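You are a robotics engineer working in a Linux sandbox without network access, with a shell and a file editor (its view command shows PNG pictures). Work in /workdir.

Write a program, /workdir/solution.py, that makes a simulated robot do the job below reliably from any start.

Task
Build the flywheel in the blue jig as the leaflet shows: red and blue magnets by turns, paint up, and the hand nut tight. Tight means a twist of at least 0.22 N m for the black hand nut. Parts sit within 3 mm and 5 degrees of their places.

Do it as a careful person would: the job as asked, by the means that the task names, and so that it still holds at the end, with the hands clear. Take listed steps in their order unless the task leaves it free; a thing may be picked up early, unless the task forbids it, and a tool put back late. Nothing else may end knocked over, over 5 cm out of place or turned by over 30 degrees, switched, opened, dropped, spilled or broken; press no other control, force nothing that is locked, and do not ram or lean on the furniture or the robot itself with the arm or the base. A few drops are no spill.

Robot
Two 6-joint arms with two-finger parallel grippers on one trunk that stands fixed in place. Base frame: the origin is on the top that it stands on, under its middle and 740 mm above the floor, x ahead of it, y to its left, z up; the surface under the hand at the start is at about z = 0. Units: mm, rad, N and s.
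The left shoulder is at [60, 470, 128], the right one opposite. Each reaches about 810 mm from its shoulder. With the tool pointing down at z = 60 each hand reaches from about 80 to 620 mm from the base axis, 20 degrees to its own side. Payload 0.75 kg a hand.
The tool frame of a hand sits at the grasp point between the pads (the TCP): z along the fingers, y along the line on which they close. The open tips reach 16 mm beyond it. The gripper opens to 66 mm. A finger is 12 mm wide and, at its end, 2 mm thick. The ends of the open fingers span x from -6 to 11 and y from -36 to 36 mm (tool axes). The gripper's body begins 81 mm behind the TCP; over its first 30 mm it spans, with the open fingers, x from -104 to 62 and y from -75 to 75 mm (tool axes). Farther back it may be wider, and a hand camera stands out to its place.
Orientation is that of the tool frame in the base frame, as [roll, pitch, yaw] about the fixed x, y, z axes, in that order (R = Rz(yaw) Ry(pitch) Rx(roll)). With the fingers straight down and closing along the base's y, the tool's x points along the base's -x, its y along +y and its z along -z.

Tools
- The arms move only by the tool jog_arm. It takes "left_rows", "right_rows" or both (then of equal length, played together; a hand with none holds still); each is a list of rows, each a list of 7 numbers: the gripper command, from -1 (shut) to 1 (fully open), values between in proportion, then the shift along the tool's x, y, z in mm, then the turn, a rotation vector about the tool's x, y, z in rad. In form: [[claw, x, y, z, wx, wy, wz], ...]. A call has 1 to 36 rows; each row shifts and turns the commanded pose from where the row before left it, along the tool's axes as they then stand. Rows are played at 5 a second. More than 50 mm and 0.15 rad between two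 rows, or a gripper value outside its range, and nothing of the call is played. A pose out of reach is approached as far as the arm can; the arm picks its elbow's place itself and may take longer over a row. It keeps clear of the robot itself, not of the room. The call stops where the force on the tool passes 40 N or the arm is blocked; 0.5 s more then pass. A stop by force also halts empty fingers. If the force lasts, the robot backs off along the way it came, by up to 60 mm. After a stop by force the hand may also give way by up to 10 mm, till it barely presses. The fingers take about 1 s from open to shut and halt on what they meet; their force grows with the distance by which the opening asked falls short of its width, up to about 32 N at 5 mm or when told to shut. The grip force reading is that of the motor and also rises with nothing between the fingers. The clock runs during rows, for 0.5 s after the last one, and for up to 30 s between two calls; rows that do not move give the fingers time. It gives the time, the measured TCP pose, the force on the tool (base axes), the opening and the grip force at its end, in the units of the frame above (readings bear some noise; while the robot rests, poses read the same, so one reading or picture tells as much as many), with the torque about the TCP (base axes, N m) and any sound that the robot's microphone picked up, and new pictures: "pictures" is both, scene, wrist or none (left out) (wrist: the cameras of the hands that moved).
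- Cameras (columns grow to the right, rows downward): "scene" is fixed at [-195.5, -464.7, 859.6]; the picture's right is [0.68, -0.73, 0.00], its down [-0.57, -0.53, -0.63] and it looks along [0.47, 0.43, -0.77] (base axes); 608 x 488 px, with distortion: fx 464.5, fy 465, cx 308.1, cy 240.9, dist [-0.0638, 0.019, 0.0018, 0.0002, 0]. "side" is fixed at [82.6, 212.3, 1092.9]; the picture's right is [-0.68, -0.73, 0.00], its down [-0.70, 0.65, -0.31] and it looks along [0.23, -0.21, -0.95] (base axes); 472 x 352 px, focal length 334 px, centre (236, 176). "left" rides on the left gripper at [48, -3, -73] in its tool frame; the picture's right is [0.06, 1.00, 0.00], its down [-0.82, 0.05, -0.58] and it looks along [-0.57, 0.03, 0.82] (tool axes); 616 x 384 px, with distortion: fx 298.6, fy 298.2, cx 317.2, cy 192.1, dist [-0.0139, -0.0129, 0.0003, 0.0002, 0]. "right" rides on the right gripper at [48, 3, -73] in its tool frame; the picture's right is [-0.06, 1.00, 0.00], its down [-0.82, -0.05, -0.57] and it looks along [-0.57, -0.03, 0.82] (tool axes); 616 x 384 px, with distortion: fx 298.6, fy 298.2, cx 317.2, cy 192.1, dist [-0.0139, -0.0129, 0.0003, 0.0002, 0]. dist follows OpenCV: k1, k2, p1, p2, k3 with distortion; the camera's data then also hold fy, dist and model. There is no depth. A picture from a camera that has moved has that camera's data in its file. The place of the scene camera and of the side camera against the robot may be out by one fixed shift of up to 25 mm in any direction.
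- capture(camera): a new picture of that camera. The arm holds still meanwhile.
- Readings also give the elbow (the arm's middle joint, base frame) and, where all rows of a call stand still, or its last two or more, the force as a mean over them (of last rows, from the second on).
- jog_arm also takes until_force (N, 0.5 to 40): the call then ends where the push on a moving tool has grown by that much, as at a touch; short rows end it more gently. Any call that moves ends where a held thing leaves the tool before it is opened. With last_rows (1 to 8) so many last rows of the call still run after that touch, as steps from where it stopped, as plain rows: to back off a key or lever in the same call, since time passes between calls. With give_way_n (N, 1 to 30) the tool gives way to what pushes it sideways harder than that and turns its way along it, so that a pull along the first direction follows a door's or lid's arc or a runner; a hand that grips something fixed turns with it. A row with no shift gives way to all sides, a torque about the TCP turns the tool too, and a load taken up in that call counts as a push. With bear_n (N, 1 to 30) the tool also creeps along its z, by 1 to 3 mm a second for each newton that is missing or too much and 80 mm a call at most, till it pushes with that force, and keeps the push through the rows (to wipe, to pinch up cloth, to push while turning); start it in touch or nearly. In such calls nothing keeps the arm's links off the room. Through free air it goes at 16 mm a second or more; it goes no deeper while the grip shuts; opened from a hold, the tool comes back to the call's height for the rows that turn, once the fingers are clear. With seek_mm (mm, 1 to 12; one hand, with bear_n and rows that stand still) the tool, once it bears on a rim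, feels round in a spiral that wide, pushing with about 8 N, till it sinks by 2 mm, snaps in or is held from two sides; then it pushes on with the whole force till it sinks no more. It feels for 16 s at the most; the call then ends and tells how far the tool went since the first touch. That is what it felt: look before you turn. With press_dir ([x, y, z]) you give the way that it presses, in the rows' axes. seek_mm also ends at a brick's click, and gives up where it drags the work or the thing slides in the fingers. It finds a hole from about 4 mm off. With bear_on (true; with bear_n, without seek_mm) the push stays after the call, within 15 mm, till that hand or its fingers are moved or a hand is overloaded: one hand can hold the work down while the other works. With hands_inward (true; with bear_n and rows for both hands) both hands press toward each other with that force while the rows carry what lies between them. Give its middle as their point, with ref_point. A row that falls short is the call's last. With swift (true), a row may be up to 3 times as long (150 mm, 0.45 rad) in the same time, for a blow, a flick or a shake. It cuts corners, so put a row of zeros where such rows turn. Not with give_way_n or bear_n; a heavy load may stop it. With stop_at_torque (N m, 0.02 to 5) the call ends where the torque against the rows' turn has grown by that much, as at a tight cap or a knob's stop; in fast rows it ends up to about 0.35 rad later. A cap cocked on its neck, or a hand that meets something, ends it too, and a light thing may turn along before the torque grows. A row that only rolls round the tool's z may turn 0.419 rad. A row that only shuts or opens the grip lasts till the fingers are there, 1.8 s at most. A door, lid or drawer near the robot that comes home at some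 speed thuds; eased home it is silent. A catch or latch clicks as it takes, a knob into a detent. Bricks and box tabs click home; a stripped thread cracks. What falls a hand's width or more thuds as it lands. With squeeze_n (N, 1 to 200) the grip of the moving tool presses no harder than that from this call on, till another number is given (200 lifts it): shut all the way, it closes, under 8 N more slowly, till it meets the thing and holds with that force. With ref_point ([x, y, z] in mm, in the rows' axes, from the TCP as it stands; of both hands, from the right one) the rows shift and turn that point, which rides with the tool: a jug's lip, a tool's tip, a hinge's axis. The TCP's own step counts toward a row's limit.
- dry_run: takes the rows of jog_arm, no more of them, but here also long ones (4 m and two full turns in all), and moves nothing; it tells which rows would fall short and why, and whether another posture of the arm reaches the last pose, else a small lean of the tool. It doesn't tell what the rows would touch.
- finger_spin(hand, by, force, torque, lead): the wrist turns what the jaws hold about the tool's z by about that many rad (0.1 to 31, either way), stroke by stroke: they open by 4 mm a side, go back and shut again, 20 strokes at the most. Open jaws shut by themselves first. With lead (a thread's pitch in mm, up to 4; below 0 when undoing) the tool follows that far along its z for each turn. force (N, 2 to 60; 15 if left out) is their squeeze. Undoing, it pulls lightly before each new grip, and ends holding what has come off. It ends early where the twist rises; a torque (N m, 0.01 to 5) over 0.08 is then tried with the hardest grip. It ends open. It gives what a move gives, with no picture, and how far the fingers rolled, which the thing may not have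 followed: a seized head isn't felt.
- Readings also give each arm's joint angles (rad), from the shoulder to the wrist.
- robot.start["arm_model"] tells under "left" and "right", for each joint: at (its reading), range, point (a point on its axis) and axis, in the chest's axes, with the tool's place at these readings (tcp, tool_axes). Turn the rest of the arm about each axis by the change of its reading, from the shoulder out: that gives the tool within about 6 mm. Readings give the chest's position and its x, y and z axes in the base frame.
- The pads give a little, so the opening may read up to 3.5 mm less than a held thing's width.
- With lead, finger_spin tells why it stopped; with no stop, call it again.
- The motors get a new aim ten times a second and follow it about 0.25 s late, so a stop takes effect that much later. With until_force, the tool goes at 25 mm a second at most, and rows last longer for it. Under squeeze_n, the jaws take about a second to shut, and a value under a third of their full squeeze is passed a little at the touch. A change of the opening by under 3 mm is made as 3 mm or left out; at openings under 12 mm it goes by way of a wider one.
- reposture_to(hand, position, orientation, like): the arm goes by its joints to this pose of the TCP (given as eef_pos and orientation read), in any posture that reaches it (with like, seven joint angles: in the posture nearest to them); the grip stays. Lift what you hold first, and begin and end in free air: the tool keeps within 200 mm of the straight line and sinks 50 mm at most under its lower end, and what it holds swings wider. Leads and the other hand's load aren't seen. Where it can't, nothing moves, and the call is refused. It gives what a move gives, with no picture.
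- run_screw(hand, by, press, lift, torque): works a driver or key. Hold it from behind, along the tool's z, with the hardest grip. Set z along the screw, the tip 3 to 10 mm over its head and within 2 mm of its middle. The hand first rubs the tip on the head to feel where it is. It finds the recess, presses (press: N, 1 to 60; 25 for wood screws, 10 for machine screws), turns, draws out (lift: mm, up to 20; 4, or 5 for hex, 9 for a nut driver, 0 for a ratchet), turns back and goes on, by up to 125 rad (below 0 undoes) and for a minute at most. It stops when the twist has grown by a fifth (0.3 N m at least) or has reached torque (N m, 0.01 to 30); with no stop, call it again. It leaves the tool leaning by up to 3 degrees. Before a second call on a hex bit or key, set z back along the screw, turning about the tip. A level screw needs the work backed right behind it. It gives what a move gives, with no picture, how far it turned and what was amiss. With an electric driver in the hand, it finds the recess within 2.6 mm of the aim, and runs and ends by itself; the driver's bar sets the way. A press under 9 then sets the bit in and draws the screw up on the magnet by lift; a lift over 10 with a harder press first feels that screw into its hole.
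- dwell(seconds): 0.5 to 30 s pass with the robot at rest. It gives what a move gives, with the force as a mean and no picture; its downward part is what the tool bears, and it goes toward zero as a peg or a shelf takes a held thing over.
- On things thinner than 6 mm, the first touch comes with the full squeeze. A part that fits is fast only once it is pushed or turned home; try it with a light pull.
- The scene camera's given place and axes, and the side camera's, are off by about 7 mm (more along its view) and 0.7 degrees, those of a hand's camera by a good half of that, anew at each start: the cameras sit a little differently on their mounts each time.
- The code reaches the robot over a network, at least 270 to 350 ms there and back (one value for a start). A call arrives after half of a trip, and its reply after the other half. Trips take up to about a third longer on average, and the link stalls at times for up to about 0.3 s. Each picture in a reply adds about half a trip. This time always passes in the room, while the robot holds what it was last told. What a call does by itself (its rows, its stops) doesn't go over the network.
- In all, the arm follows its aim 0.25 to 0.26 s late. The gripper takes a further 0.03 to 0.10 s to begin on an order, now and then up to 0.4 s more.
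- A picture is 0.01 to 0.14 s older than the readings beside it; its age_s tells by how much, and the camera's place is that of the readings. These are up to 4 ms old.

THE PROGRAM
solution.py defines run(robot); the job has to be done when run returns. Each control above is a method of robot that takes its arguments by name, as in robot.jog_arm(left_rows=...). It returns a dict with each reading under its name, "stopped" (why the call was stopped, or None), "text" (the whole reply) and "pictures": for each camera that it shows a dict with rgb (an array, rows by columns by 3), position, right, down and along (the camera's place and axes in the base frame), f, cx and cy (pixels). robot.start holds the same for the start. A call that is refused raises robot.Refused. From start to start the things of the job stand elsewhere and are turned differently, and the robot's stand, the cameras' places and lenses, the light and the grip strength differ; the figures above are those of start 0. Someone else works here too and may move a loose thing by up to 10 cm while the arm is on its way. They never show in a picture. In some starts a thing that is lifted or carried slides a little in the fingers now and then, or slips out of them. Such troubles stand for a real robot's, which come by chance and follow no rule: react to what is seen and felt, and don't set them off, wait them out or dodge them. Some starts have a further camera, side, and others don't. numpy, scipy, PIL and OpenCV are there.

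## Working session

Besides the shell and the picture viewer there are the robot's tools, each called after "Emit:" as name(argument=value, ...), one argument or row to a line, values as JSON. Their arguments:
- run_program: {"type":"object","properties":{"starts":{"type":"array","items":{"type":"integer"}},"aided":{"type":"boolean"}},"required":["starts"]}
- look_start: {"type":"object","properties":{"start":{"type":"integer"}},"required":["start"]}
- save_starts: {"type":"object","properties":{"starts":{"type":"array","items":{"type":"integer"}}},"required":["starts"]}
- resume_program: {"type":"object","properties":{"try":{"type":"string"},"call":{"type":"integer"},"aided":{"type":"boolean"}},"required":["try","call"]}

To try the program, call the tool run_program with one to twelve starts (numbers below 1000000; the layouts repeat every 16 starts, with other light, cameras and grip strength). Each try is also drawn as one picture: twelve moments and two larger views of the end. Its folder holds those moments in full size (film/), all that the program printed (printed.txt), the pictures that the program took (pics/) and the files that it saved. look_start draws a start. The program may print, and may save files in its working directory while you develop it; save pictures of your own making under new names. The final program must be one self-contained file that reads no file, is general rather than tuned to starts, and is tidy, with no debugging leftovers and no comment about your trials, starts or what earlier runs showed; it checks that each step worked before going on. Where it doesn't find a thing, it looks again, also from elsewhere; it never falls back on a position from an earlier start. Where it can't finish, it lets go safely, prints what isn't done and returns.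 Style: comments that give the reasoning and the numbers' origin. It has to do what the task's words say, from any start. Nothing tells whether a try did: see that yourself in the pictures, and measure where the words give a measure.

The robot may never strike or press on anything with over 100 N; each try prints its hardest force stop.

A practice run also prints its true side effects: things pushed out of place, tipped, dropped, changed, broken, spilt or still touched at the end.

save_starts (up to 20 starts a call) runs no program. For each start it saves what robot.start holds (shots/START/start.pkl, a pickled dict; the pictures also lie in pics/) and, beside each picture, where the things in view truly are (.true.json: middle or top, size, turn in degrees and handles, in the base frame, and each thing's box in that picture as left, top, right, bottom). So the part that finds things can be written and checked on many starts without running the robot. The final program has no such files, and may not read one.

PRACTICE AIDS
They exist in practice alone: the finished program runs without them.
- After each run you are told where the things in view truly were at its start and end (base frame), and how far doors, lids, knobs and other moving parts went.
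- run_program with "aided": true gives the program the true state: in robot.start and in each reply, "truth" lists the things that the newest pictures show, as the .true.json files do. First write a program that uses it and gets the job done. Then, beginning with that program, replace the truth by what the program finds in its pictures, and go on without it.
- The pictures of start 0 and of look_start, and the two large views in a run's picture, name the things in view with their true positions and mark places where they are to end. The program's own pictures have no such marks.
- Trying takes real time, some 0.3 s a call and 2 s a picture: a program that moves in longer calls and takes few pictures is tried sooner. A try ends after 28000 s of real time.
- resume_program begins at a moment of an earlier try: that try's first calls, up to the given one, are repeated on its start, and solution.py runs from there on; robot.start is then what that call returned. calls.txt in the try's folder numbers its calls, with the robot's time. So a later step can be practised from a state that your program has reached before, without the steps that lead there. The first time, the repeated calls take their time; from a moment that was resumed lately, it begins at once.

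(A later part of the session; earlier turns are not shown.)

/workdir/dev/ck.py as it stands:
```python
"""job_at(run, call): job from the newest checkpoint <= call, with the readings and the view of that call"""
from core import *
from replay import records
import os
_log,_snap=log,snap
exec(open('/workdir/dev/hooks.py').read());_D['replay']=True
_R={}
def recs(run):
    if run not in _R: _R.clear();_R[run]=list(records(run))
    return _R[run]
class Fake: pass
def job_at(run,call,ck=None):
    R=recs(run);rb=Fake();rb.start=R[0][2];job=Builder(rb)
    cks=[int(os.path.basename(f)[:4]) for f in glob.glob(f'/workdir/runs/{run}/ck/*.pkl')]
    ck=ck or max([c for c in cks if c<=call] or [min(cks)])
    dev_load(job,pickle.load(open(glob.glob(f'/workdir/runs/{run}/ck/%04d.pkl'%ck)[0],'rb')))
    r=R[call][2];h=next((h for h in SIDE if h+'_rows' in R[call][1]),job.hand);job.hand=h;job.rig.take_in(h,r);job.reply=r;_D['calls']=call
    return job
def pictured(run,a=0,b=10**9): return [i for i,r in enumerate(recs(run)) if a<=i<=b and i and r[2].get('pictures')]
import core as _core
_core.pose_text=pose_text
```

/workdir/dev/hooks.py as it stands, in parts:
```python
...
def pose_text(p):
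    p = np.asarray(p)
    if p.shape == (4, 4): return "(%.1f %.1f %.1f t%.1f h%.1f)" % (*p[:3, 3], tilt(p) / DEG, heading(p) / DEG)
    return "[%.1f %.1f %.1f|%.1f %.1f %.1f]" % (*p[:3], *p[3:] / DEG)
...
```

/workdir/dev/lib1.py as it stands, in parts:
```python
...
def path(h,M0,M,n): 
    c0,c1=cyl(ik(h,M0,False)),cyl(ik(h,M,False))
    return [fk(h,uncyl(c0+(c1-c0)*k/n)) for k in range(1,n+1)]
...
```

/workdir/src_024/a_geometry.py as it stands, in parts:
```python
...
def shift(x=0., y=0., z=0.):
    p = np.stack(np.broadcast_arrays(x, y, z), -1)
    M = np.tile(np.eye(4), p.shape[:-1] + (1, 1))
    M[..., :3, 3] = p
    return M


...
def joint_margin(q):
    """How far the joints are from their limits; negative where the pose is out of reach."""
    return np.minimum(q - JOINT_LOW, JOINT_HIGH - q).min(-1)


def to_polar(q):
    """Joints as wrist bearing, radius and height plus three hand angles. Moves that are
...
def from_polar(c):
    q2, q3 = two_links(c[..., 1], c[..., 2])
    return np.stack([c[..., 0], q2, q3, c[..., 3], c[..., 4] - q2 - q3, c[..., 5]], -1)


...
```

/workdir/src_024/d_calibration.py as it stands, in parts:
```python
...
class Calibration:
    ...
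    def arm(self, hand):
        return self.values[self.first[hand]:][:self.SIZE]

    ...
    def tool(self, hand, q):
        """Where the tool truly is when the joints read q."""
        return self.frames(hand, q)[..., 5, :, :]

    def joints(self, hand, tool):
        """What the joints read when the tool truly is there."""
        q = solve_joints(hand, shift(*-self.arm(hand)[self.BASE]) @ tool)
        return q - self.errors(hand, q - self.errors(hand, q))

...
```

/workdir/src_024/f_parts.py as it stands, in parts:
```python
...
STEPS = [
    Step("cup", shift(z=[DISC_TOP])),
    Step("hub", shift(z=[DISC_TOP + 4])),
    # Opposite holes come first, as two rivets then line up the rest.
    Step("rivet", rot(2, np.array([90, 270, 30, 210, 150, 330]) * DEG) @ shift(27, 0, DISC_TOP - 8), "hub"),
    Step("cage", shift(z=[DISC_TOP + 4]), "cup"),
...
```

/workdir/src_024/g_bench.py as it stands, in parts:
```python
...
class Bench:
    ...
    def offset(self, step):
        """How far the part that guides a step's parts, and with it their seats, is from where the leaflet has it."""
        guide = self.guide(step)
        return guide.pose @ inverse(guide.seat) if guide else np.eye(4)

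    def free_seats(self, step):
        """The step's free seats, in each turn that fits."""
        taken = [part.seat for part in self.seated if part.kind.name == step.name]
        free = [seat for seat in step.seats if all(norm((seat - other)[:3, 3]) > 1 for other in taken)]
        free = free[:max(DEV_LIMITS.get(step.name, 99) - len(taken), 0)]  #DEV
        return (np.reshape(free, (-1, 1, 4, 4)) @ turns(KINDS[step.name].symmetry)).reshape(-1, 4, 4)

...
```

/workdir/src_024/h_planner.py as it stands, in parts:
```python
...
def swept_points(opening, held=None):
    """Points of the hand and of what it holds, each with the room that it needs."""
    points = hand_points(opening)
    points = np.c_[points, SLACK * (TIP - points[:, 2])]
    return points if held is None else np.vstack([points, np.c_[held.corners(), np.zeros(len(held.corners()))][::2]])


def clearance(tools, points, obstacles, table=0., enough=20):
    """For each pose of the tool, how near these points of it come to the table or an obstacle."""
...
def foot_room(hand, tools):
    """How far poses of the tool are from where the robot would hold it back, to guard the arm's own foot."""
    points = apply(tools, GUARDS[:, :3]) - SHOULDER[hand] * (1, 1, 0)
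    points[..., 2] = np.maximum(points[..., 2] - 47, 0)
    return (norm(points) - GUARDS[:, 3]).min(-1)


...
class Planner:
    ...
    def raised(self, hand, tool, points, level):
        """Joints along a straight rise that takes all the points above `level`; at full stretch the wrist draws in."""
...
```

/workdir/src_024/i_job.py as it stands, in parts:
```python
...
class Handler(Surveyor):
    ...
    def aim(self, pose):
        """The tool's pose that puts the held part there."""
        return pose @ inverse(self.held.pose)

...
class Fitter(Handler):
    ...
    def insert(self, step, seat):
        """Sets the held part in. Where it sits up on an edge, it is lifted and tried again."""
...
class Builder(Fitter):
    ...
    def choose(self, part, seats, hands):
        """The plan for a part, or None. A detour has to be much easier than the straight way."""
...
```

```bash
cd /workdir/dev; export OMP_NUM_THREADS=1; grep -v " ~ " ../runs/024_start158/out.txt | awk '$1>=331 && $1<=350' | grep -v " fit " | cut -c1-200 | head -40; cat crops.py | head -30; python3 crops.py 024_start158 470 -28 10 30 300 150 175
```

```text
331 1256    marks [0.37 0.35 0.33 0.33]
331 1256 PART red magnet 1.37 (444.4 -89.6 4.6 t89.8 h-26.5) ('right', 5.9)
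333 1269    marks [0.44 0.42 0.39 0.39]
333 1269    plan cost 5.9 lean 2 opening 42.7 goal (183.8 -29.1 5.4 t90.0 h40.0)
335 1277    at [-0.4  -0.72 -0.51]
335 1277    at [-0.4  -0.72 -0.51]
336 1279    grip 31.2 of 32.7
337 1281    feel 0.73 1.00 [-0.3 -0.0 -0.1|0.1 0.2 0.1] *
337 1281    deliver None
338 1288    feel 0.72 1.00 [0.0 0.0 -0.0|0.1 0.1 0.1] 
339 1290    put down [-0.6 -0.7 0.1|-0.0 0.1 -0.3]
341 1293 PART red magnet 2.00 (183.2 -29.8 5.4 t90.0 h40.0) ('right', 9.1)
343 1302    marks [0.39 0.36 0.34 0.34]
343 1302    plan cost 9.2 lean 50 opening 42.7 goal (173.7 -80.8 0.0 t0.0 h120.0)
345 1311    at [-0.57 -0.66 -0.12]
345 1311    at [-0.57 -0.66 -0.12]
346 1312    grip 31.2 of 32.7
347 1314    feel 0.63 1.00 [0.6 -0.1 -0.0|0.3 0.0 0.2] *
347 1314    deliver ('cost 3.0', 'spot (173.7 -80.8 0.0 t0.0 h120.0)')
347 1314 trouble: there is no clear way
347 1314 TROUBLE there is no clear way
350 1319    feel 0.68 1.00 [-0.0 0.1 0.1|-0.2 0.1 -0.0] *
350 1319    deliver ('cost 2.9', 'spot (173.7 -80.8 0.0 t0.0 h120.0)')
350 1319 trouble: there is no clear way
350 1319 TROUBLE there is no clear way
"""crops.py RUN x y z [half mm] [maxdist] [from] [to]: crops round a point (calibrated frame) in all hand pictures"""
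from ck import *
run=sys.argv[1];P=np.array(sys.argv[2:5],float);half=float(sys.argv[5]) if len(sys.argv)>5 else 30;far=float(sys.argv[6]) if len(sys.argv)>6 else 260
a=int(sys.argv[7]) if len(sys.argv)>7 else 0;b=int(sys.argv[8]) if len(sys.argv)>8 else 10**9
ims=[];lab=[]
for n in pictured(run,a,b):
    try: job=job_at(run,n)
    except Exception as e: continue
    v=job.rig.view
    if v is None: continue
    v.update();p=v.picture;d=norm(P-p.pose[:3,3])
    if d>far or not p.sees(P[None])[0]: continue
    uv=p.project(P);r=int(half*p.focal[0]/d)
    im=cv2.getRectSubPix(p.rgb[...,::-1],(2*r,2*r),tuple(map(float,uv)))
    ims.append(cv2.resize(im,(300,300),interpolation=cv2.INTER_CUBIC)[::-1,::-1].copy());lab.append('%d d%.0f'%(n,d))
print(len(ims));mont(ims[:24],'/tmp/m.png',6,1,labels=lab)
21
```

View /tmp/m.png

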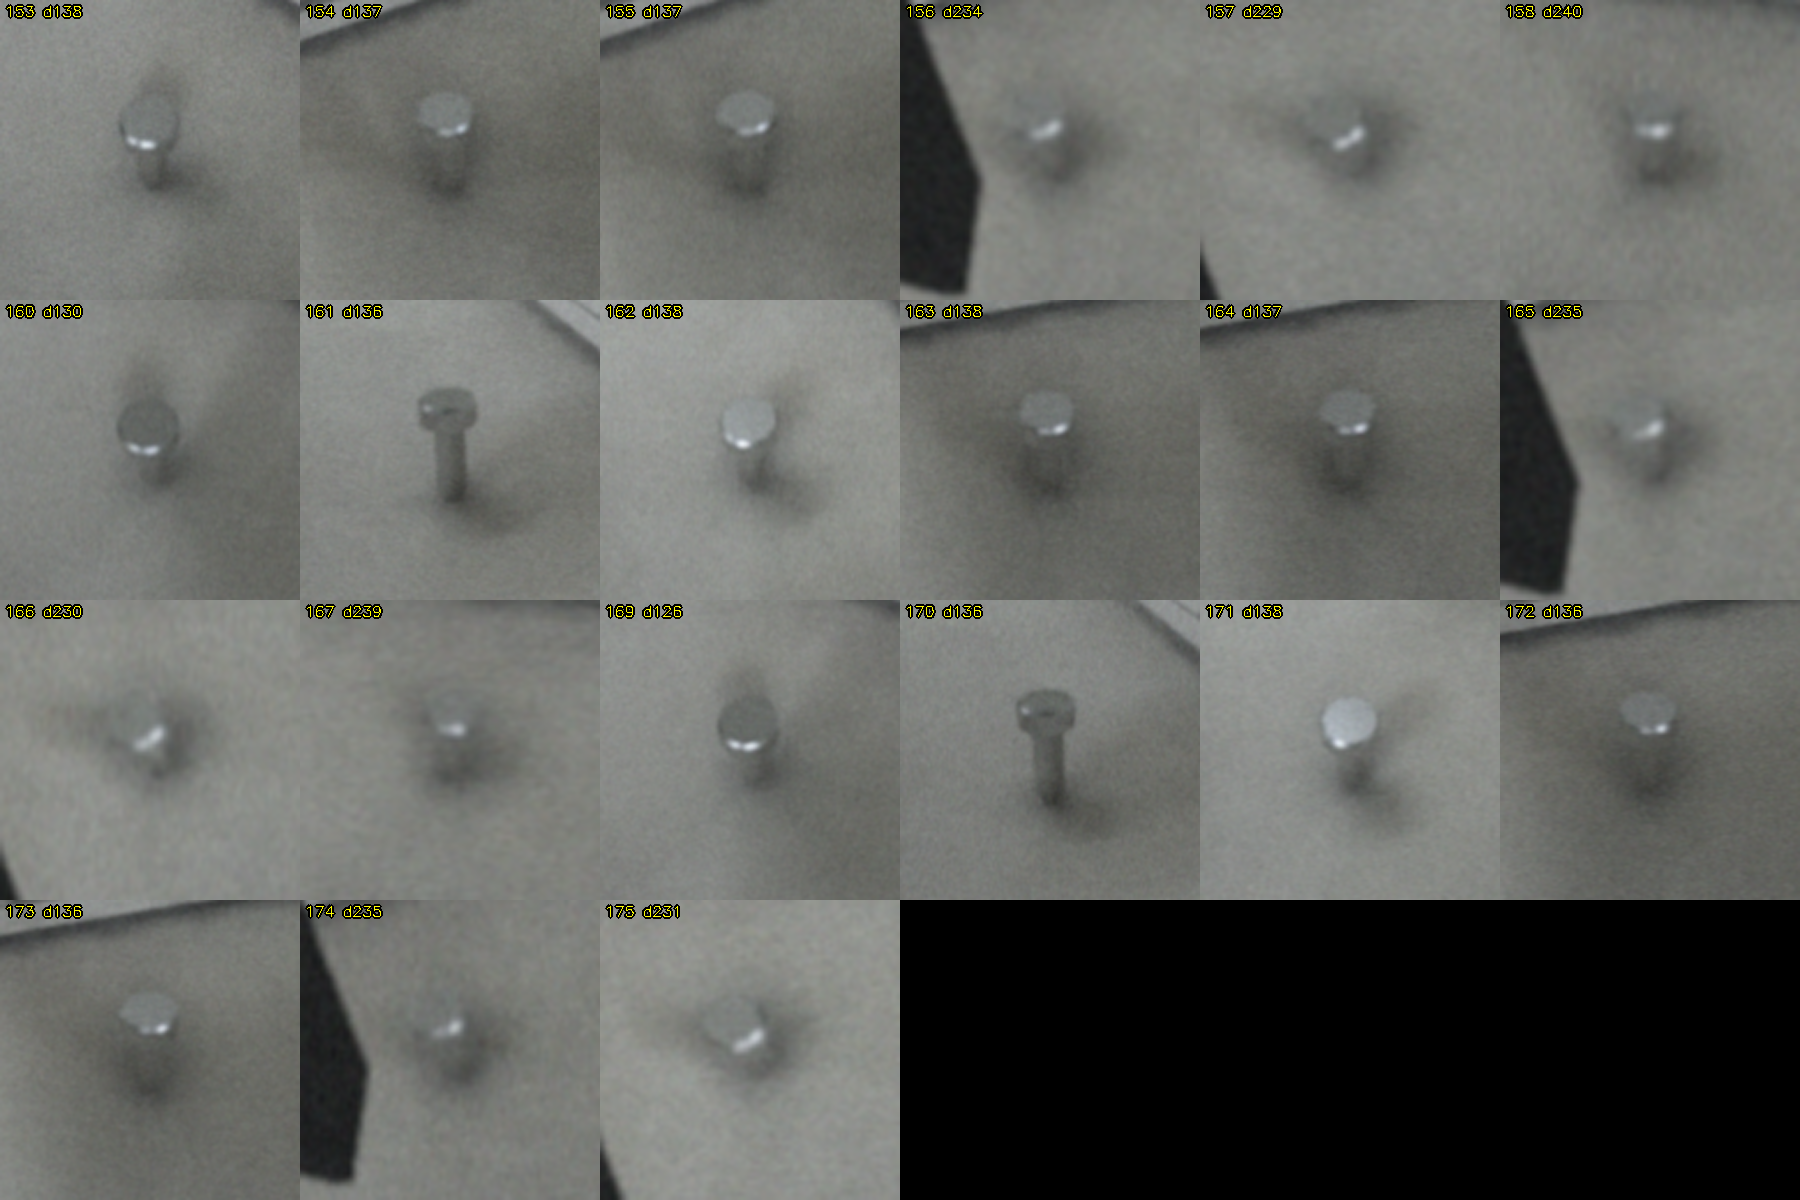

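```bash
cd /workdir/dev; export OMP_NUM_THREADS=1; cat > /tmp/t.py <<'E'
import sys; sys.path.insert(0,'/workdir/dev')
from ck import *
job=job_at('024_start158',347)
h=job.hand; held=job.held
plan=job.choose(held, job.bench.offset(STEPS[4])@job.bench.free_seats(STEPS[4]),[h])
print(h,pose_text(job.tool()),pose_text(plan.spot))
goal=job.aim(shift(z=15)@plan.spot); print(pose_text(goal), job.arm.q, job.rig.calibration.joints(h,goal))
points=swept_points(job.arm.opening,held); P=job.planner
obstacles=[(s.filled,p) for s,p in job.bench.obstacles()]
for level in (48,80,102,140,200,290):
    up,down=(P.raised(h,t,points,level) for t in (job.tool(),goal))
    ends=to_polar(np.array([up[-1],down[-1]]))
    for pull in (0,90,200):
        along = np.linspace(0, 1, 5 + int((abs(ends[1] - ends[0]) @ (500, 1, 1, 50, 100, 50) + 4.7 * pull) / 14))[:, None]
        polar = ends[0] + along * (ends[1] - ends[0])
        polar[:, 1] -= np.minimum(pull, np.maximum(polar[:, 1] - 180, 0)) * np.minimum(np.sin(np.pi * along[:, 0]) * 1.5, 1)
        across = from_polar(polar); tools=P.calibration.tool(h,across)
        r=[clearance(tools,points,[o],table=24) for o in obstacles]; i=np.argmin([x.min() for x in r])
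        print(level,pull,'room %.1f obs %d ends %s'%(r[i].min(),i,r[i][[0,-1]]),'foot %.1f'%foot_room(h,tools).min(),'jm %.2f'%joint_margin(across).min(), joint_margin(across[[0,-1]]))
print(ends)
E
python3 /tmp/t.py
```

```text
right (169.5 -40.5 44.3 t129.9 h38.8) (173.7 -80.8 0.0 t0.0 h120.0)
(167.6 -70.2 31.3 t140.0 h118.9) [ 1.59  0.26  2.17 -1.43  0.66  2.06] [ 1.48  0.71  1.31 -0.33  1.73 -0.63]
48 0 room -26.3 obs 1 ends [21.85 18.22] foot 200.3 jm 0.40 [0.52 0.4 ]
48 90 room -23.6 obs 1 ends [21.85 18.22] foot 147.0 jm 0.40 [0.52 0.4 ]
48 200 room -22.8 obs 1 ends [21.85 18.22] foot 53.0 jm 0.40 [0.52 0.4 ]
80 0 room -26.3 obs 1 ends [21.85 18.22] foot 211.3 jm 0.33 [0.55 0.33]
80 90 room -23.8 obs 1 ends [21.85 18.22] foot 160.0 jm 0.33 [0.55 0.33]
80 200 room -22.9 obs 1 ends [21.85 18.22] foot 72.0 jm 0.33 [0.55 0.33]
102 0 room -26.3 obs 1 ends [21.85 18.22] foot 220.2 jm 0.27 [0.57 0.27]
102 90 room -23.9 obs 1 ends [21.85 18.22] foot 170.3 jm 0.27 [0.57 0.27]
102 200 room -23.0 obs 1 ends [21.85 18.22] foot 86.0 jm 0.27 [0.57 0.27]
140 0 room -26.6 obs 1 ends [21.85 18.22] foot 237.8 jm 0.17 [0.63 0.17]
140 90 room -24.1 obs 1 ends [21.85 18.22] foot 189.9 jm 0.17 [0.63 0.17]
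140 200 room -23.2 obs 1 ends [21.85 18.22] foot 106.2 jm 0.17 [0.63 0.17]
200 0 room -27.6 obs 1 ends [21.85 18.22] foot 271.0 jm -0.01 [ 0.75 -0.01]
200 90 room -24.8 obs 1 ends [21.85 18.22] foot 227.1 jm -0.01 [ 0.75 -0.01]
200 200 room -23.6 obs 1 ends [21.85 18.22] foot 135.7 jm -0.01 [ 0.75 -0.01]
290 0 room -29.2 obs 1 ends [21.85  6.13] foot 330.0 jm -0.27 [ 0.95 -0.27]
290 90 room -24.5 obs 1 ends [21.85  6.13] foot 264.5 jm -0.27 [ 0.95 -0.27]
290 200 room -23.2 obs 1 ends [21.85  6.13] foot 189.7 jm -0.27 [ 0.95 -0.27]
[[  1.59 329.7  309.31  -0.71   2.66   1.01]
 [  1.48 489.9  333.46  -0.57   3.66  -1.08]]
```

```bash
cd /workdir; sed -n 1,40p src/a_geometry.py; grep -n "def to_polar" -A32 src/a_geometry.py
```

```text
"""Builds the flywheel in the blue jig.

The arms are soft and their readings are degrees off, while the parts fit with
under half a millimetre of play. So everything is measured with the hand
cameras, by fitting edge models of the parts, and the same fits calibrate the
arms as the work goes on. Each part is found, looked at, gripped, measured in
the fingers, set in, and checked in its seat before the next is begun.

Units are mm and rad. A pose is a 4 x 4 matrix; most functions take stacks.
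"""
from contextlib import contextmanager, suppress
from copy import copy
from dataclasses import dataclass
from functools import cached_property
from itertools import islice

import cv2
import numpy as np
from scipy.linalg import block_diag
from scipy.spatial.transform import Rotation

DEG = np.pi / 180
UP = np.array([0., 0., 1.])


# ---------------------------------------------------------------- geometry

def rot(axis, angle):
    """Turn about the x (0), y (1) or z (2) axis."""
    angle = np.asarray(angle, float)
    M = np.tile(np.eye(4), angle.shape + (1, 1))
    i, j = (axis + 1) % 3, (axis + 2) % 3
    M[..., i, i] = M[..., j, j] = np.cos(angle)
    M[..., j, i] = np.sin(angle)
    M[..., i, j] = -M[..., j, i]
    return M


def shift(x=0., y=0., z=0.):
    p = np.stack(np.broadcast_arrays(x, y, z), -1)
158:def to_polar(q):
159-    """Joints as wrist bearing, radius and height plus three hand angles. Moves that are
160-    straight in these keep the hand upright and in reach, and never wind the wrist."""
161-    upper, fore = q[..., 1] + ELBOW_OFFSET, q[..., 1] + q[..., 2]
162-    return np.stack([q[..., 0], UPPER_ARM * np.sin(upper) + FOREARM * np.sin(fore),
163-                     UPPER_ARM * np.cos(upper) + FOREARM * np.cos(fore),
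164-                     q[..., 3], fore + q[..., 4], q[..., 5]], -1)
165-
166-
167-def from_polar(c):
168-    q2, q3 = two_links(c[..., 1], c[..., 2])
169-    return np.stack([c[..., 0], q2, q3, c[..., 3], c[..., 4] - q2 - q3, c[..., 5]], -1)
170-
171-
172-# Rough masses (kg) of such an arm's links, each with its joint and its middle in that joint's frame.
173-MASSES = ((1, (30, 0, 206), .8), (2, (0, 0, 105), .32), (3, (0, 0, 50), .41),
174-          (4, (0, 0, 40), .11), (5, (-15, 0, -115), .75))
175-
176-
177-def joint_axes(frames):
178-    return np.stack([frames[..., j, :3, AXES[j]] for j in range(6)], -2)
179-
180-
181-def jacobian(hand, q):
182-    """The tool's nudge for a turn of each joint."""
183-    frames = joint_frames(hand, q)
184-    axes = joint_axes(frames)
185-    return np.c_[np.cross(axes, frames[5, :3, 3] - frames[:, :3, 3]), axes].T
186-
187-
188-def weight_torques(hand, q, masses=MASSES):
189-    """What the arm's own weight, or a load, puts on each joint, in N m. Sag and friction grow with it."""
190-    frames = joint_frames(hand, q)
```

```bash
cd /workdir/dev; grep -v " ~ " ../runs/024_start148/out.txt | awk '$1>=328' | grep -v " fit " | cut -c1-170 | head -70; grep "truth.*nut" ../runs/024_start148/out.txt | tail -5
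```

```text
328 1073    plan cost 0.8 lean 10 opening 44.5 goal (128.2 -58.5 0.0 t0.0 h-160.0)
330 1077    at [-2.25 -0.37 -0.79]
331 1078    at [-1.91  1.11 -0.32]
333 1081    grip 30.9 of 34.5
334 1083    feel 0.84 1.00 [-0.3 0.1 0.5|0.2 -0.3 -0.0] *
334 1083    deliver ('cost 0.3', 'spot (128.2 -58.5 0.0 t0.0 h-160.0)')
335 1087 DROP nut row 12 of 42 (374.0 -213.8 47.8 t3.5 h80.6)
335 1087 trouble: dev: dropped
335 1087 TROUBLE dev: dropped
337 1090 SEARCH nut [ 376.31 -215.84    0.  ] 120
348 1130   found nut 0.43 (448.9 -252.5 -0.0 t0.0 h15.0)
350 1139    marks [0.33 0.28 0.28 0.28]
350 1139 PART nut 1.33 (455.0 -256.9 -6.0 t0.7 h17.6) ('right', 0.3)
352 1148    marks [0.24 0.21 0.17 0.17]
352 1148    plan cost 0.1 lean 0 opening 44.5 goal 0
354 1156    at [-0.29 -0.77 -1.4 ]
355 1157    at [ 0.01 -0.89 -0.21]
356 1158    grip 31.1 of 34.5
357 1160    feel 0.75 1.00 [-0.1 0.2 0.6|-0.3 -0.0 0.3] *
357 1160    deliver ('cost 0.0', '(0.0 0.0 73.8 t0.0 h0.0)')
359 1169    feel 0.80 1.00 [-0.0 -0.0 0.0|-0.0 -0.0 0.0] 
359 1169    jig 0.58 0.64 [0.4 -0.5 -0.2|0.2 0.1 0.2]
359 1169    over [1.0 1.4 26.5|-0.1 0.1 -0.5]
360 1172    feel 0.79 1.00 [0.0 -0.0 -0.0|-0.0 0.0 -0.0] 
360 1172    jig 0.58 0.64 [0.4 -0.8 0.0|0.2 -0.0 0.2]
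360 1172    over [-0.2 0.7 17.6|0.1 -0.4 0.3]
362 1177    feel 0.68 1.00 [0.0 -0.0 -0.0|0.1 0.0 -0.0] 
362 1177    depth 5.9 [2.5 0.3 5.6|-1.1 -0.7 83.6]
365 1186    jig 0.56 0.76 [-0.1 -0.3 -0.8|-0.0 0.1 0.0]
365 1186    nut 0.04 [-1.9 -0.3 -0.2|1.5 1.0 12.1]
366 1191    jig 0.59 0.75 [-0.1 -0.4 0.1|0.2 0.1 0.0]
366 1191    nut 0.05 [-1.1 -0.8 2.1|0.5 -1.4 10.5]
366 1191 TAKE OUT nut
366 1191 SEARCH nut [322.92  12.38   0.  ] 120
374 1217 SEARCH nut [322.92  12.38   0.  ] 600
399 1321   found nut 0.26 (319.1 16.0 74.0 t0.0 h30.0)
412 1370 SEARCH nut [322.92  12.38   0.  ] 600
449 1513 SEARCH nut [322.92  12.38   0.  ] 600
475 1619   found nut 0.33 (299.2 32.8 39.0 t0.0 h45.0)
476 1623   found nut 0.23 (321.7 12.5 74.0 t0.0 h15.0)
478 1632    marks [0.15]
478 1632 PART nut 1.15 (326.2 11.6 78.2 t39.3 h25.3) ('right', 3.4)
480 1641    marks [0.19 0.11 0.11 0.08]
480 1641    plan cost 3.5 lean 24 opening 44.5 goal (143.0 -13.4 0.0 t0.0 h80.0)
482 1649    at [-0.27  0.51 -0.54]
482 1649    at [-0.27  0.51 -0.54]
483 1650    grip 30.9 of 34.5
484 1652    feel 0.73 1.00 [0.8 0.2 0.1|0.1 -0.6 -0.0] *
484 1652    deliver ('cost 0.7', 'spot (128.2 -58.5 0.0 t0.0 h80.0)')
485 1658    feel 0.74 1.00 [-1.2 -0.0 3.5|0.0 0.3 0.0] *
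486 1660    put down [0.3 0.1 -1.9|0.1 0.1 -0.1]
488 1664 PART nut 2.00 (128.5 -58.4 0.0 t0.0 h80.0) ('right', 0.1)
490 1673    marks [0.28 0.24 0.22 0.22]
490 1673    plan cost 0.2 lean 0 opening 44.5 goal 0
492 1682    at [ 0.19 -0.99 -1.11]
493 1683    at [0.27 0.46 0.1 ]
494 1684    grip 31.1 of 34.5
495 1686    feel 0.79 1.00 [0.2 0.2 0.1|-0.0 -0.2 0.2] *
495 1686    deliver ('cost 0.1', '(0.0 0.0 73.8 t0.0 h0.0)')
497 1695    feel 0.74 1.00 [0.0 -0.0 -0.0|-0.1 0.1 -0.1] 
497 1695    jig 0.59 0.65 [0.5 -0.2 -0.0|0.1 -0.0 0.2]
497 1695    over [-0.3 -0.4 25.9|-0.2 -0.0 -0.4]
498 1697    feel 0.75 1.00 [0.0 0.0 -0.0|-0.0 0.0 -0.0] 
498 1697    jig 0.57 0.68 [0.6 -0.4 -0.6|0.2 0.0 0.2]
498 1697    over [1.4 0.6 18.0|0.3 0.1 0.1]
500 1703    feel 0.61 1.00 [0.1 -0.0 -0.1|0.1 0.1 0.1] 
500 1703    depth 7.1 [-2.0 0.4 6.9|0.4 0.5 83.4]
503 1711    jig 0.58 0.79 [0.1 -0.1 -0.6|0.1 0.0 0.2]
503 1711    nut 0.06 [-2.2 0.3 4.3|0.1 -0.1 37.0]
504 1716    jig 0.60 0.77 [0.8 -0.7 0.2|0.2 0.1 -0.1]
```

```bash
cd /workdir/dev; export OMP_NUM_THREADS=1; awk '$1>=357 && $1<=366' ../runs/024_start148/out.txt | cut -c1-190; awk '$1>=498' ../runs/024_start148/out.txt | grep -v " fit " | cut -c1-190 | head -50; python3 crops.py 024_start148 323 12 85 45 300 358 367; cp /tmp/m.png /tmp/m1.png;  python3 crops.py 024_start148 323 12 85 45 300 496 506; python3 -c "
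import cv2,numpy as np
a,b=cv2.imread('/tmp/m1.png'),cv2.imread('/tmp/m.png');w=max(a.shape[1],b.shape[1])
cv2.imwrite('/tmp/m.png',np.vstack([np.pad(x,((0,0),(0,w-x.shape[1]),(0,0))) for x in (a,b)]))"
```

```text
357 1160 ~     move 6 miss [-0.9 -0.5 -0.4|0.1 -0.2 -0.2] dq [ 0.4 -4.6  9.1 -1.1 -8.2  4.9] way [ 0. -1. -1.  0.  1.  1.] w 31.1
357 1160 ~     searched 0.75 46 vs 0.75 46 [-0.1 0.2 0.6|-0.3 -0.0 0.3]
357 1160    feel 0.75 1.00 [-0.1 0.2 0.6|-0.3 -0.0 0.3] *
357 1160    deliver ('cost 0.0', '(0.0 0.0 73.8 t0.0 h0.0)')
359 1169 ~     move 38 miss [1.5 0.8 0.4|0.1 0.2 -0.3] dq [ -2.9   8.4 -16.8   3.2   8.    1.7] way [ 1.  1. -1.  1.  1. -1.] w 31.1
359 1169    feel 0.80 1.00 [-0.0 -0.0 0.0|-0.0 -0.0 0.0] 
359 1169    jig 0.58 0.64 [0.4 -0.5 -0.2|0.2 0.1 0.2]
359 1169    over [1.0 1.4 26.5|-0.1 0.1 -0.5]
360 1172 ~     move 5 miss [-0.5 0.3 1.0|0.2 -0.5 0.2] dq [  3.3  -8.2  11.6  -6.2 -10.6  -0.7] way [ 1. -1.  1. -1. -1. -1.] w 31.1
360 1172    feel 0.79 1.00 [0.0 -0.0 -0.0|-0.0 0.0 -0.0] 
360 1172    jig 0.58 0.64 [0.4 -0.8 0.0|0.2 -0.0 0.2]
360 1172    over [-0.2 0.7 17.6|0.1 -0.4 0.3]
361 1173 ~     move 4 miss [-0.9 0.4 0.3|0.0 -0.1 0.1] dq [ 2.3 -2.1  2.9 -1.2 -1.9 -0.1] way [-1.   1.   1.   1.  -1.   0.5] w 31.1
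362 1177    feel 0.68 1.00 [0.0 -0.0 -0.0|0.1 0.0 -0.0] 
362 1177    depth 5.9 [2.5 0.3 5.6|-1.1 -0.7 83.6]
364 1180 ~     move 3 miss [0.1 -0.1 0.1|-0.0 0.0 0.0] dq [-0.2  0.1 -0.5 -0.   0.8 -0.7] way [ 0.  0. -1.  0.  1.  0.] w 39.1
365 1186 ~     move 23 miss [0.8 0.8 -0.8|0.1 0.4 -0.4] dq [ -3.4   7.5 -12.2   6.7   5.5   2.2] way [ 1. -1.  1. -1. -1. -1.] w 66.0
365 1186    jig 0.56 0.76 [-0.1 -0.3 -0.8|-0.0 0.1 0.0]
365 1186    nut 0.04 [-1.9 -0.3 -0.2|1.5 1.0 12.1]
366 1191 ~     move 19 miss [-0.6 -0.3 -0.2|0.1 -0.0 -0.1] dq [ 0.7 -2.9  5.5  0.  -4.1  2.5] way [-1. -1.  1.  1. -1. -1.] w 66.0
366 1191    jig 0.59 0.75 [-0.1 -0.4 0.1|0.2 0.1 0.0]
366 1191    nut 0.05 [-1.1 -0.8 2.1|0.5 -1.4 10.5]
366 1191 TAKE OUT nut
366 1191 SEARCH nut [322.92  12.38   0.  ] 120
498 1697 ~     move 4 miss [1.5 0.3 0.7|0.4 0.2 0.1] dq [-4.3  0.8 -3.9  5.9 -1.5 -5.6] way [-1.  -1.   1.   1.  -1.  -0.8] w 31.1
498 1697    feel 0.75 1.00 [0.0 0.0 -0.0|-0.0 0.0 -0.0] 
498 1697    jig 0.57 0.68 [0.6 -0.4 -0.6|0.2 0.0 0.2]
498 1697    over [1.4 0.6 18.0|0.3 0.1 0.1]
499 1699 ~     move 4 miss [0.8 -0.5 -0.9|0.1 -0.1 0.3] dq [-1.4 -3.3  9.  -0.9 -8.7 -5.7] way [ 1.  -0.9  1.  -1.  -1.   1. ] w 31.1
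500 1703 ~     searched 0.61 31 vs 0.61 31 [0.1 0.0 -0.2|-0.0 0.1 0.1]
500 1703    feel 0.61 1.00 [0.1 -0.0 -0.1|0.1 0.1 0.1] 
500 1703    depth 7.1 [-2.0 0.4 6.9|0.4 0.5 83.4]
502 1706 ~     move 3 miss [0.2 -0.1 -0.7|0.0 -0.1 0.3] dq [-0.2 -1.4  5.  -0.6 -4.6 -4.5] way [ 0.  0. -1.  0.  1.  0.] w 39.1
503 1711 ~     move 20 miss [-1.4 -2.1 -5.2|-0.7 0.3 -0.1] dq [ 0.6 -0.5 17.9  2.1 -2.7  4.5] way [ 1. -1.  1. -1.  1. -1.] w 66.0
503 1711    jig 0.58 0.79 [0.1 -0.1 -0.6|0.1 0.0 0.2]
503 1711    nut 0.06 [-2.2 0.3 4.3|0.1 -0.1 37.0]
504 1716 ~     move 19 miss [-0.2 -0.1 -3.3|-0.2 0.3 0.1] dq [-1.2  4.3  3.3  4.1 -2.5 -4. ] way [-1. -1.  1.  1. -1. -1.] w 66.0
504 1716    jig 0.60 0.77 [0.8 -0.7 0.2|0.2 0.1 -0.1]
504 1716    nut 0.05 [-0.0 -1.1 2.4|0.8 -1.7 30.7]
504 1716 TAKE OUT nut
504 1716 SEARCH nut [322.92  12.38   0.  ] 120
506 1721 ~     move 9 miss [-0.8 -0.9 -2.0|-0.5 0.0 0.0] dq [ 2.1  2.6  2.6 -2.8  2.3  2.2] way [ 1. -1.  1.  1.  1. -1.] w 66.0
506 1721 ~      overlap 0.00 gap -0.0
506 1721 ~      overlap 0.00 gap -0.0
507 1725 ~     move 14 miss [-0.4 -1.0 -1.9|-0.4 0.0 0.1] dq [ 1.   2.4  2.7 -2.1  2.1 -0.3] way [ 1.  1. -1. -1.  1.  1.] w 66.0
507 1725 ~      overlap 0.00 gap -0.0
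507 1725 ~      overlap 0.26 gap -1.5
508 1728 ~     move 9 miss [-0.5 -0.3 -1.1|-0.1 0.4 -0.0] dq [-1.5  1.7  0.3  5.6  1.7 -1.8] way [-1.  1. -1.  1.  1. -1.] w 66.0
508 1728 ~      overlap 0.00 gap -1.3
508 1728 ~      overlap 0.22 gap -1.5
509 1731 ~     move 11 miss [0.3 0.9 0.8|0.0 -0.3 -0.1] dq [ 1.5  1.9 -7.  -2.8  2.   3.5] way [-1.  1. -1.  1.  1. -1.] w 66.0
509 1731 ~      overlap 0.29 gap -5.9
510 1735 ~     move 13 miss [1.7 -0.4 -0.5|-0.1 -0.2 0.1] dq [-1.6  1.9 -1.4 -3.9 -1.7 -2.5] way [-1. -1.  1. -1. -1. -1.] w 66.0
510 1735 ~      overlap 0.26 gap -1.0
511 1739 ~     move 15 miss [-0.5 1.0 -0.4|0.0 -0.2 -0.1] dq [ 2.3  1.8 -1.7 -0.6 -0.8  4.5] way [ 1.  1. -1. -1.  1. -1.] w 66.0
511 1739 ~      overlap 0.24 gap -4.5
511 1739 ~      overlap 0.15 gap -3.1
512 1743 ~     move 11 miss [0.2 0.3 -0.7|-0.0 -0.1 0.1] dq [ 0.8  0.3  1.8 -1.9 -3.6 -1.2] way [-1. -1.  1.  1. -1. -1.] w 66.0
512 1743 SEARCH nut [322.92  12.38   0.  ] 600
514 1746 ~     move 3 miss [0.1 0.8 -0.3|0.3 -0.2 0.1] dq [ 0.5 -2.2  4.9  0.7 -8.6 -1.7] way [-1.  1. -1.  1.  1.  1.] w 66.0
515 1749 ~     move 11 miss [-1.1 0.8 0.7|0.1 0.1 0.0] dq [ 1.9  0.3 -3.1  2.5  3.   0.6] way [ 1.  1. -1. -1.  1.  1.] w 66.0
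515 1749 ~      overlap 0.13 gap -2.5
515 1749 ~      overlap 0.24 gap -4.6
515 1749 ~      overlap 0.20 gap -1.9
516 1753 ~     move 14 miss [-1.5 -3.6 -0.1|-0.3 0.2 0.0] dq [  0.9 -11.3  19.7   2.2  -2.2   0. ] way [ 1. -1.  1.  1. -1. -1.] w 66.0
517 1758 ~     move 20 miss [0.2 1.5 0.6|0.1 0.0 0.1] dq [ 2.3  1.6 -4.8  2.   1.6 -0.3] way [-1. -1.  1. -1.  1.  1.] w 66.0
518 1762 ~     move 12 miss [-0.4 0.6 0.1|-0.2 -0.1 -0.1] dq [ 3.6 -0.5  0.2 -3.9  0.4  6.9] way [-1.  1. -1. -1. -1.  1.] w 66.0
519 1766 ~     move 16 miss [0.1 1.0 0.6|0.4 -0.0 0.1] dq [-0.1 -1.6 -0.4  2.  -4.2 -4.1] way [ 1. -1.  1.  1.  1.  1.] w 66.0
520 1770 ~     move 15 miss [0.7 0.1 1.7|0.1 -0.4 -0.2] dq [-0.7 -5.  -2.9 -0.5  1.1  3.8] way [-1. -1.  1. -1.  1. -1.] w 66.0
521 1774 ~     move 13 miss [0.7 0.9 1.0|0.3 0.2 -0.0] dq [-1.   2.9 -7.7  6.2  6.8 -2.8] way [-1.  1. -1.  1. -1. -1.] w 66.0
522 1780 ~     move 25 miss [-0.6 -2.0 -1.4|-0.1 0.2 -0.0] dq [-2.3 -5.8 15.   2.6 -5.5 -2.2] way [ 1.  1. -1.  1.  1. -1.] w 66.0
522 1780 ~      overlap 0.14 gap -6.0
522 1780 ~      overlap 0.26 gap -1.5
522 1780 ~      overlap 0.31 gap -2.0
6
7
```

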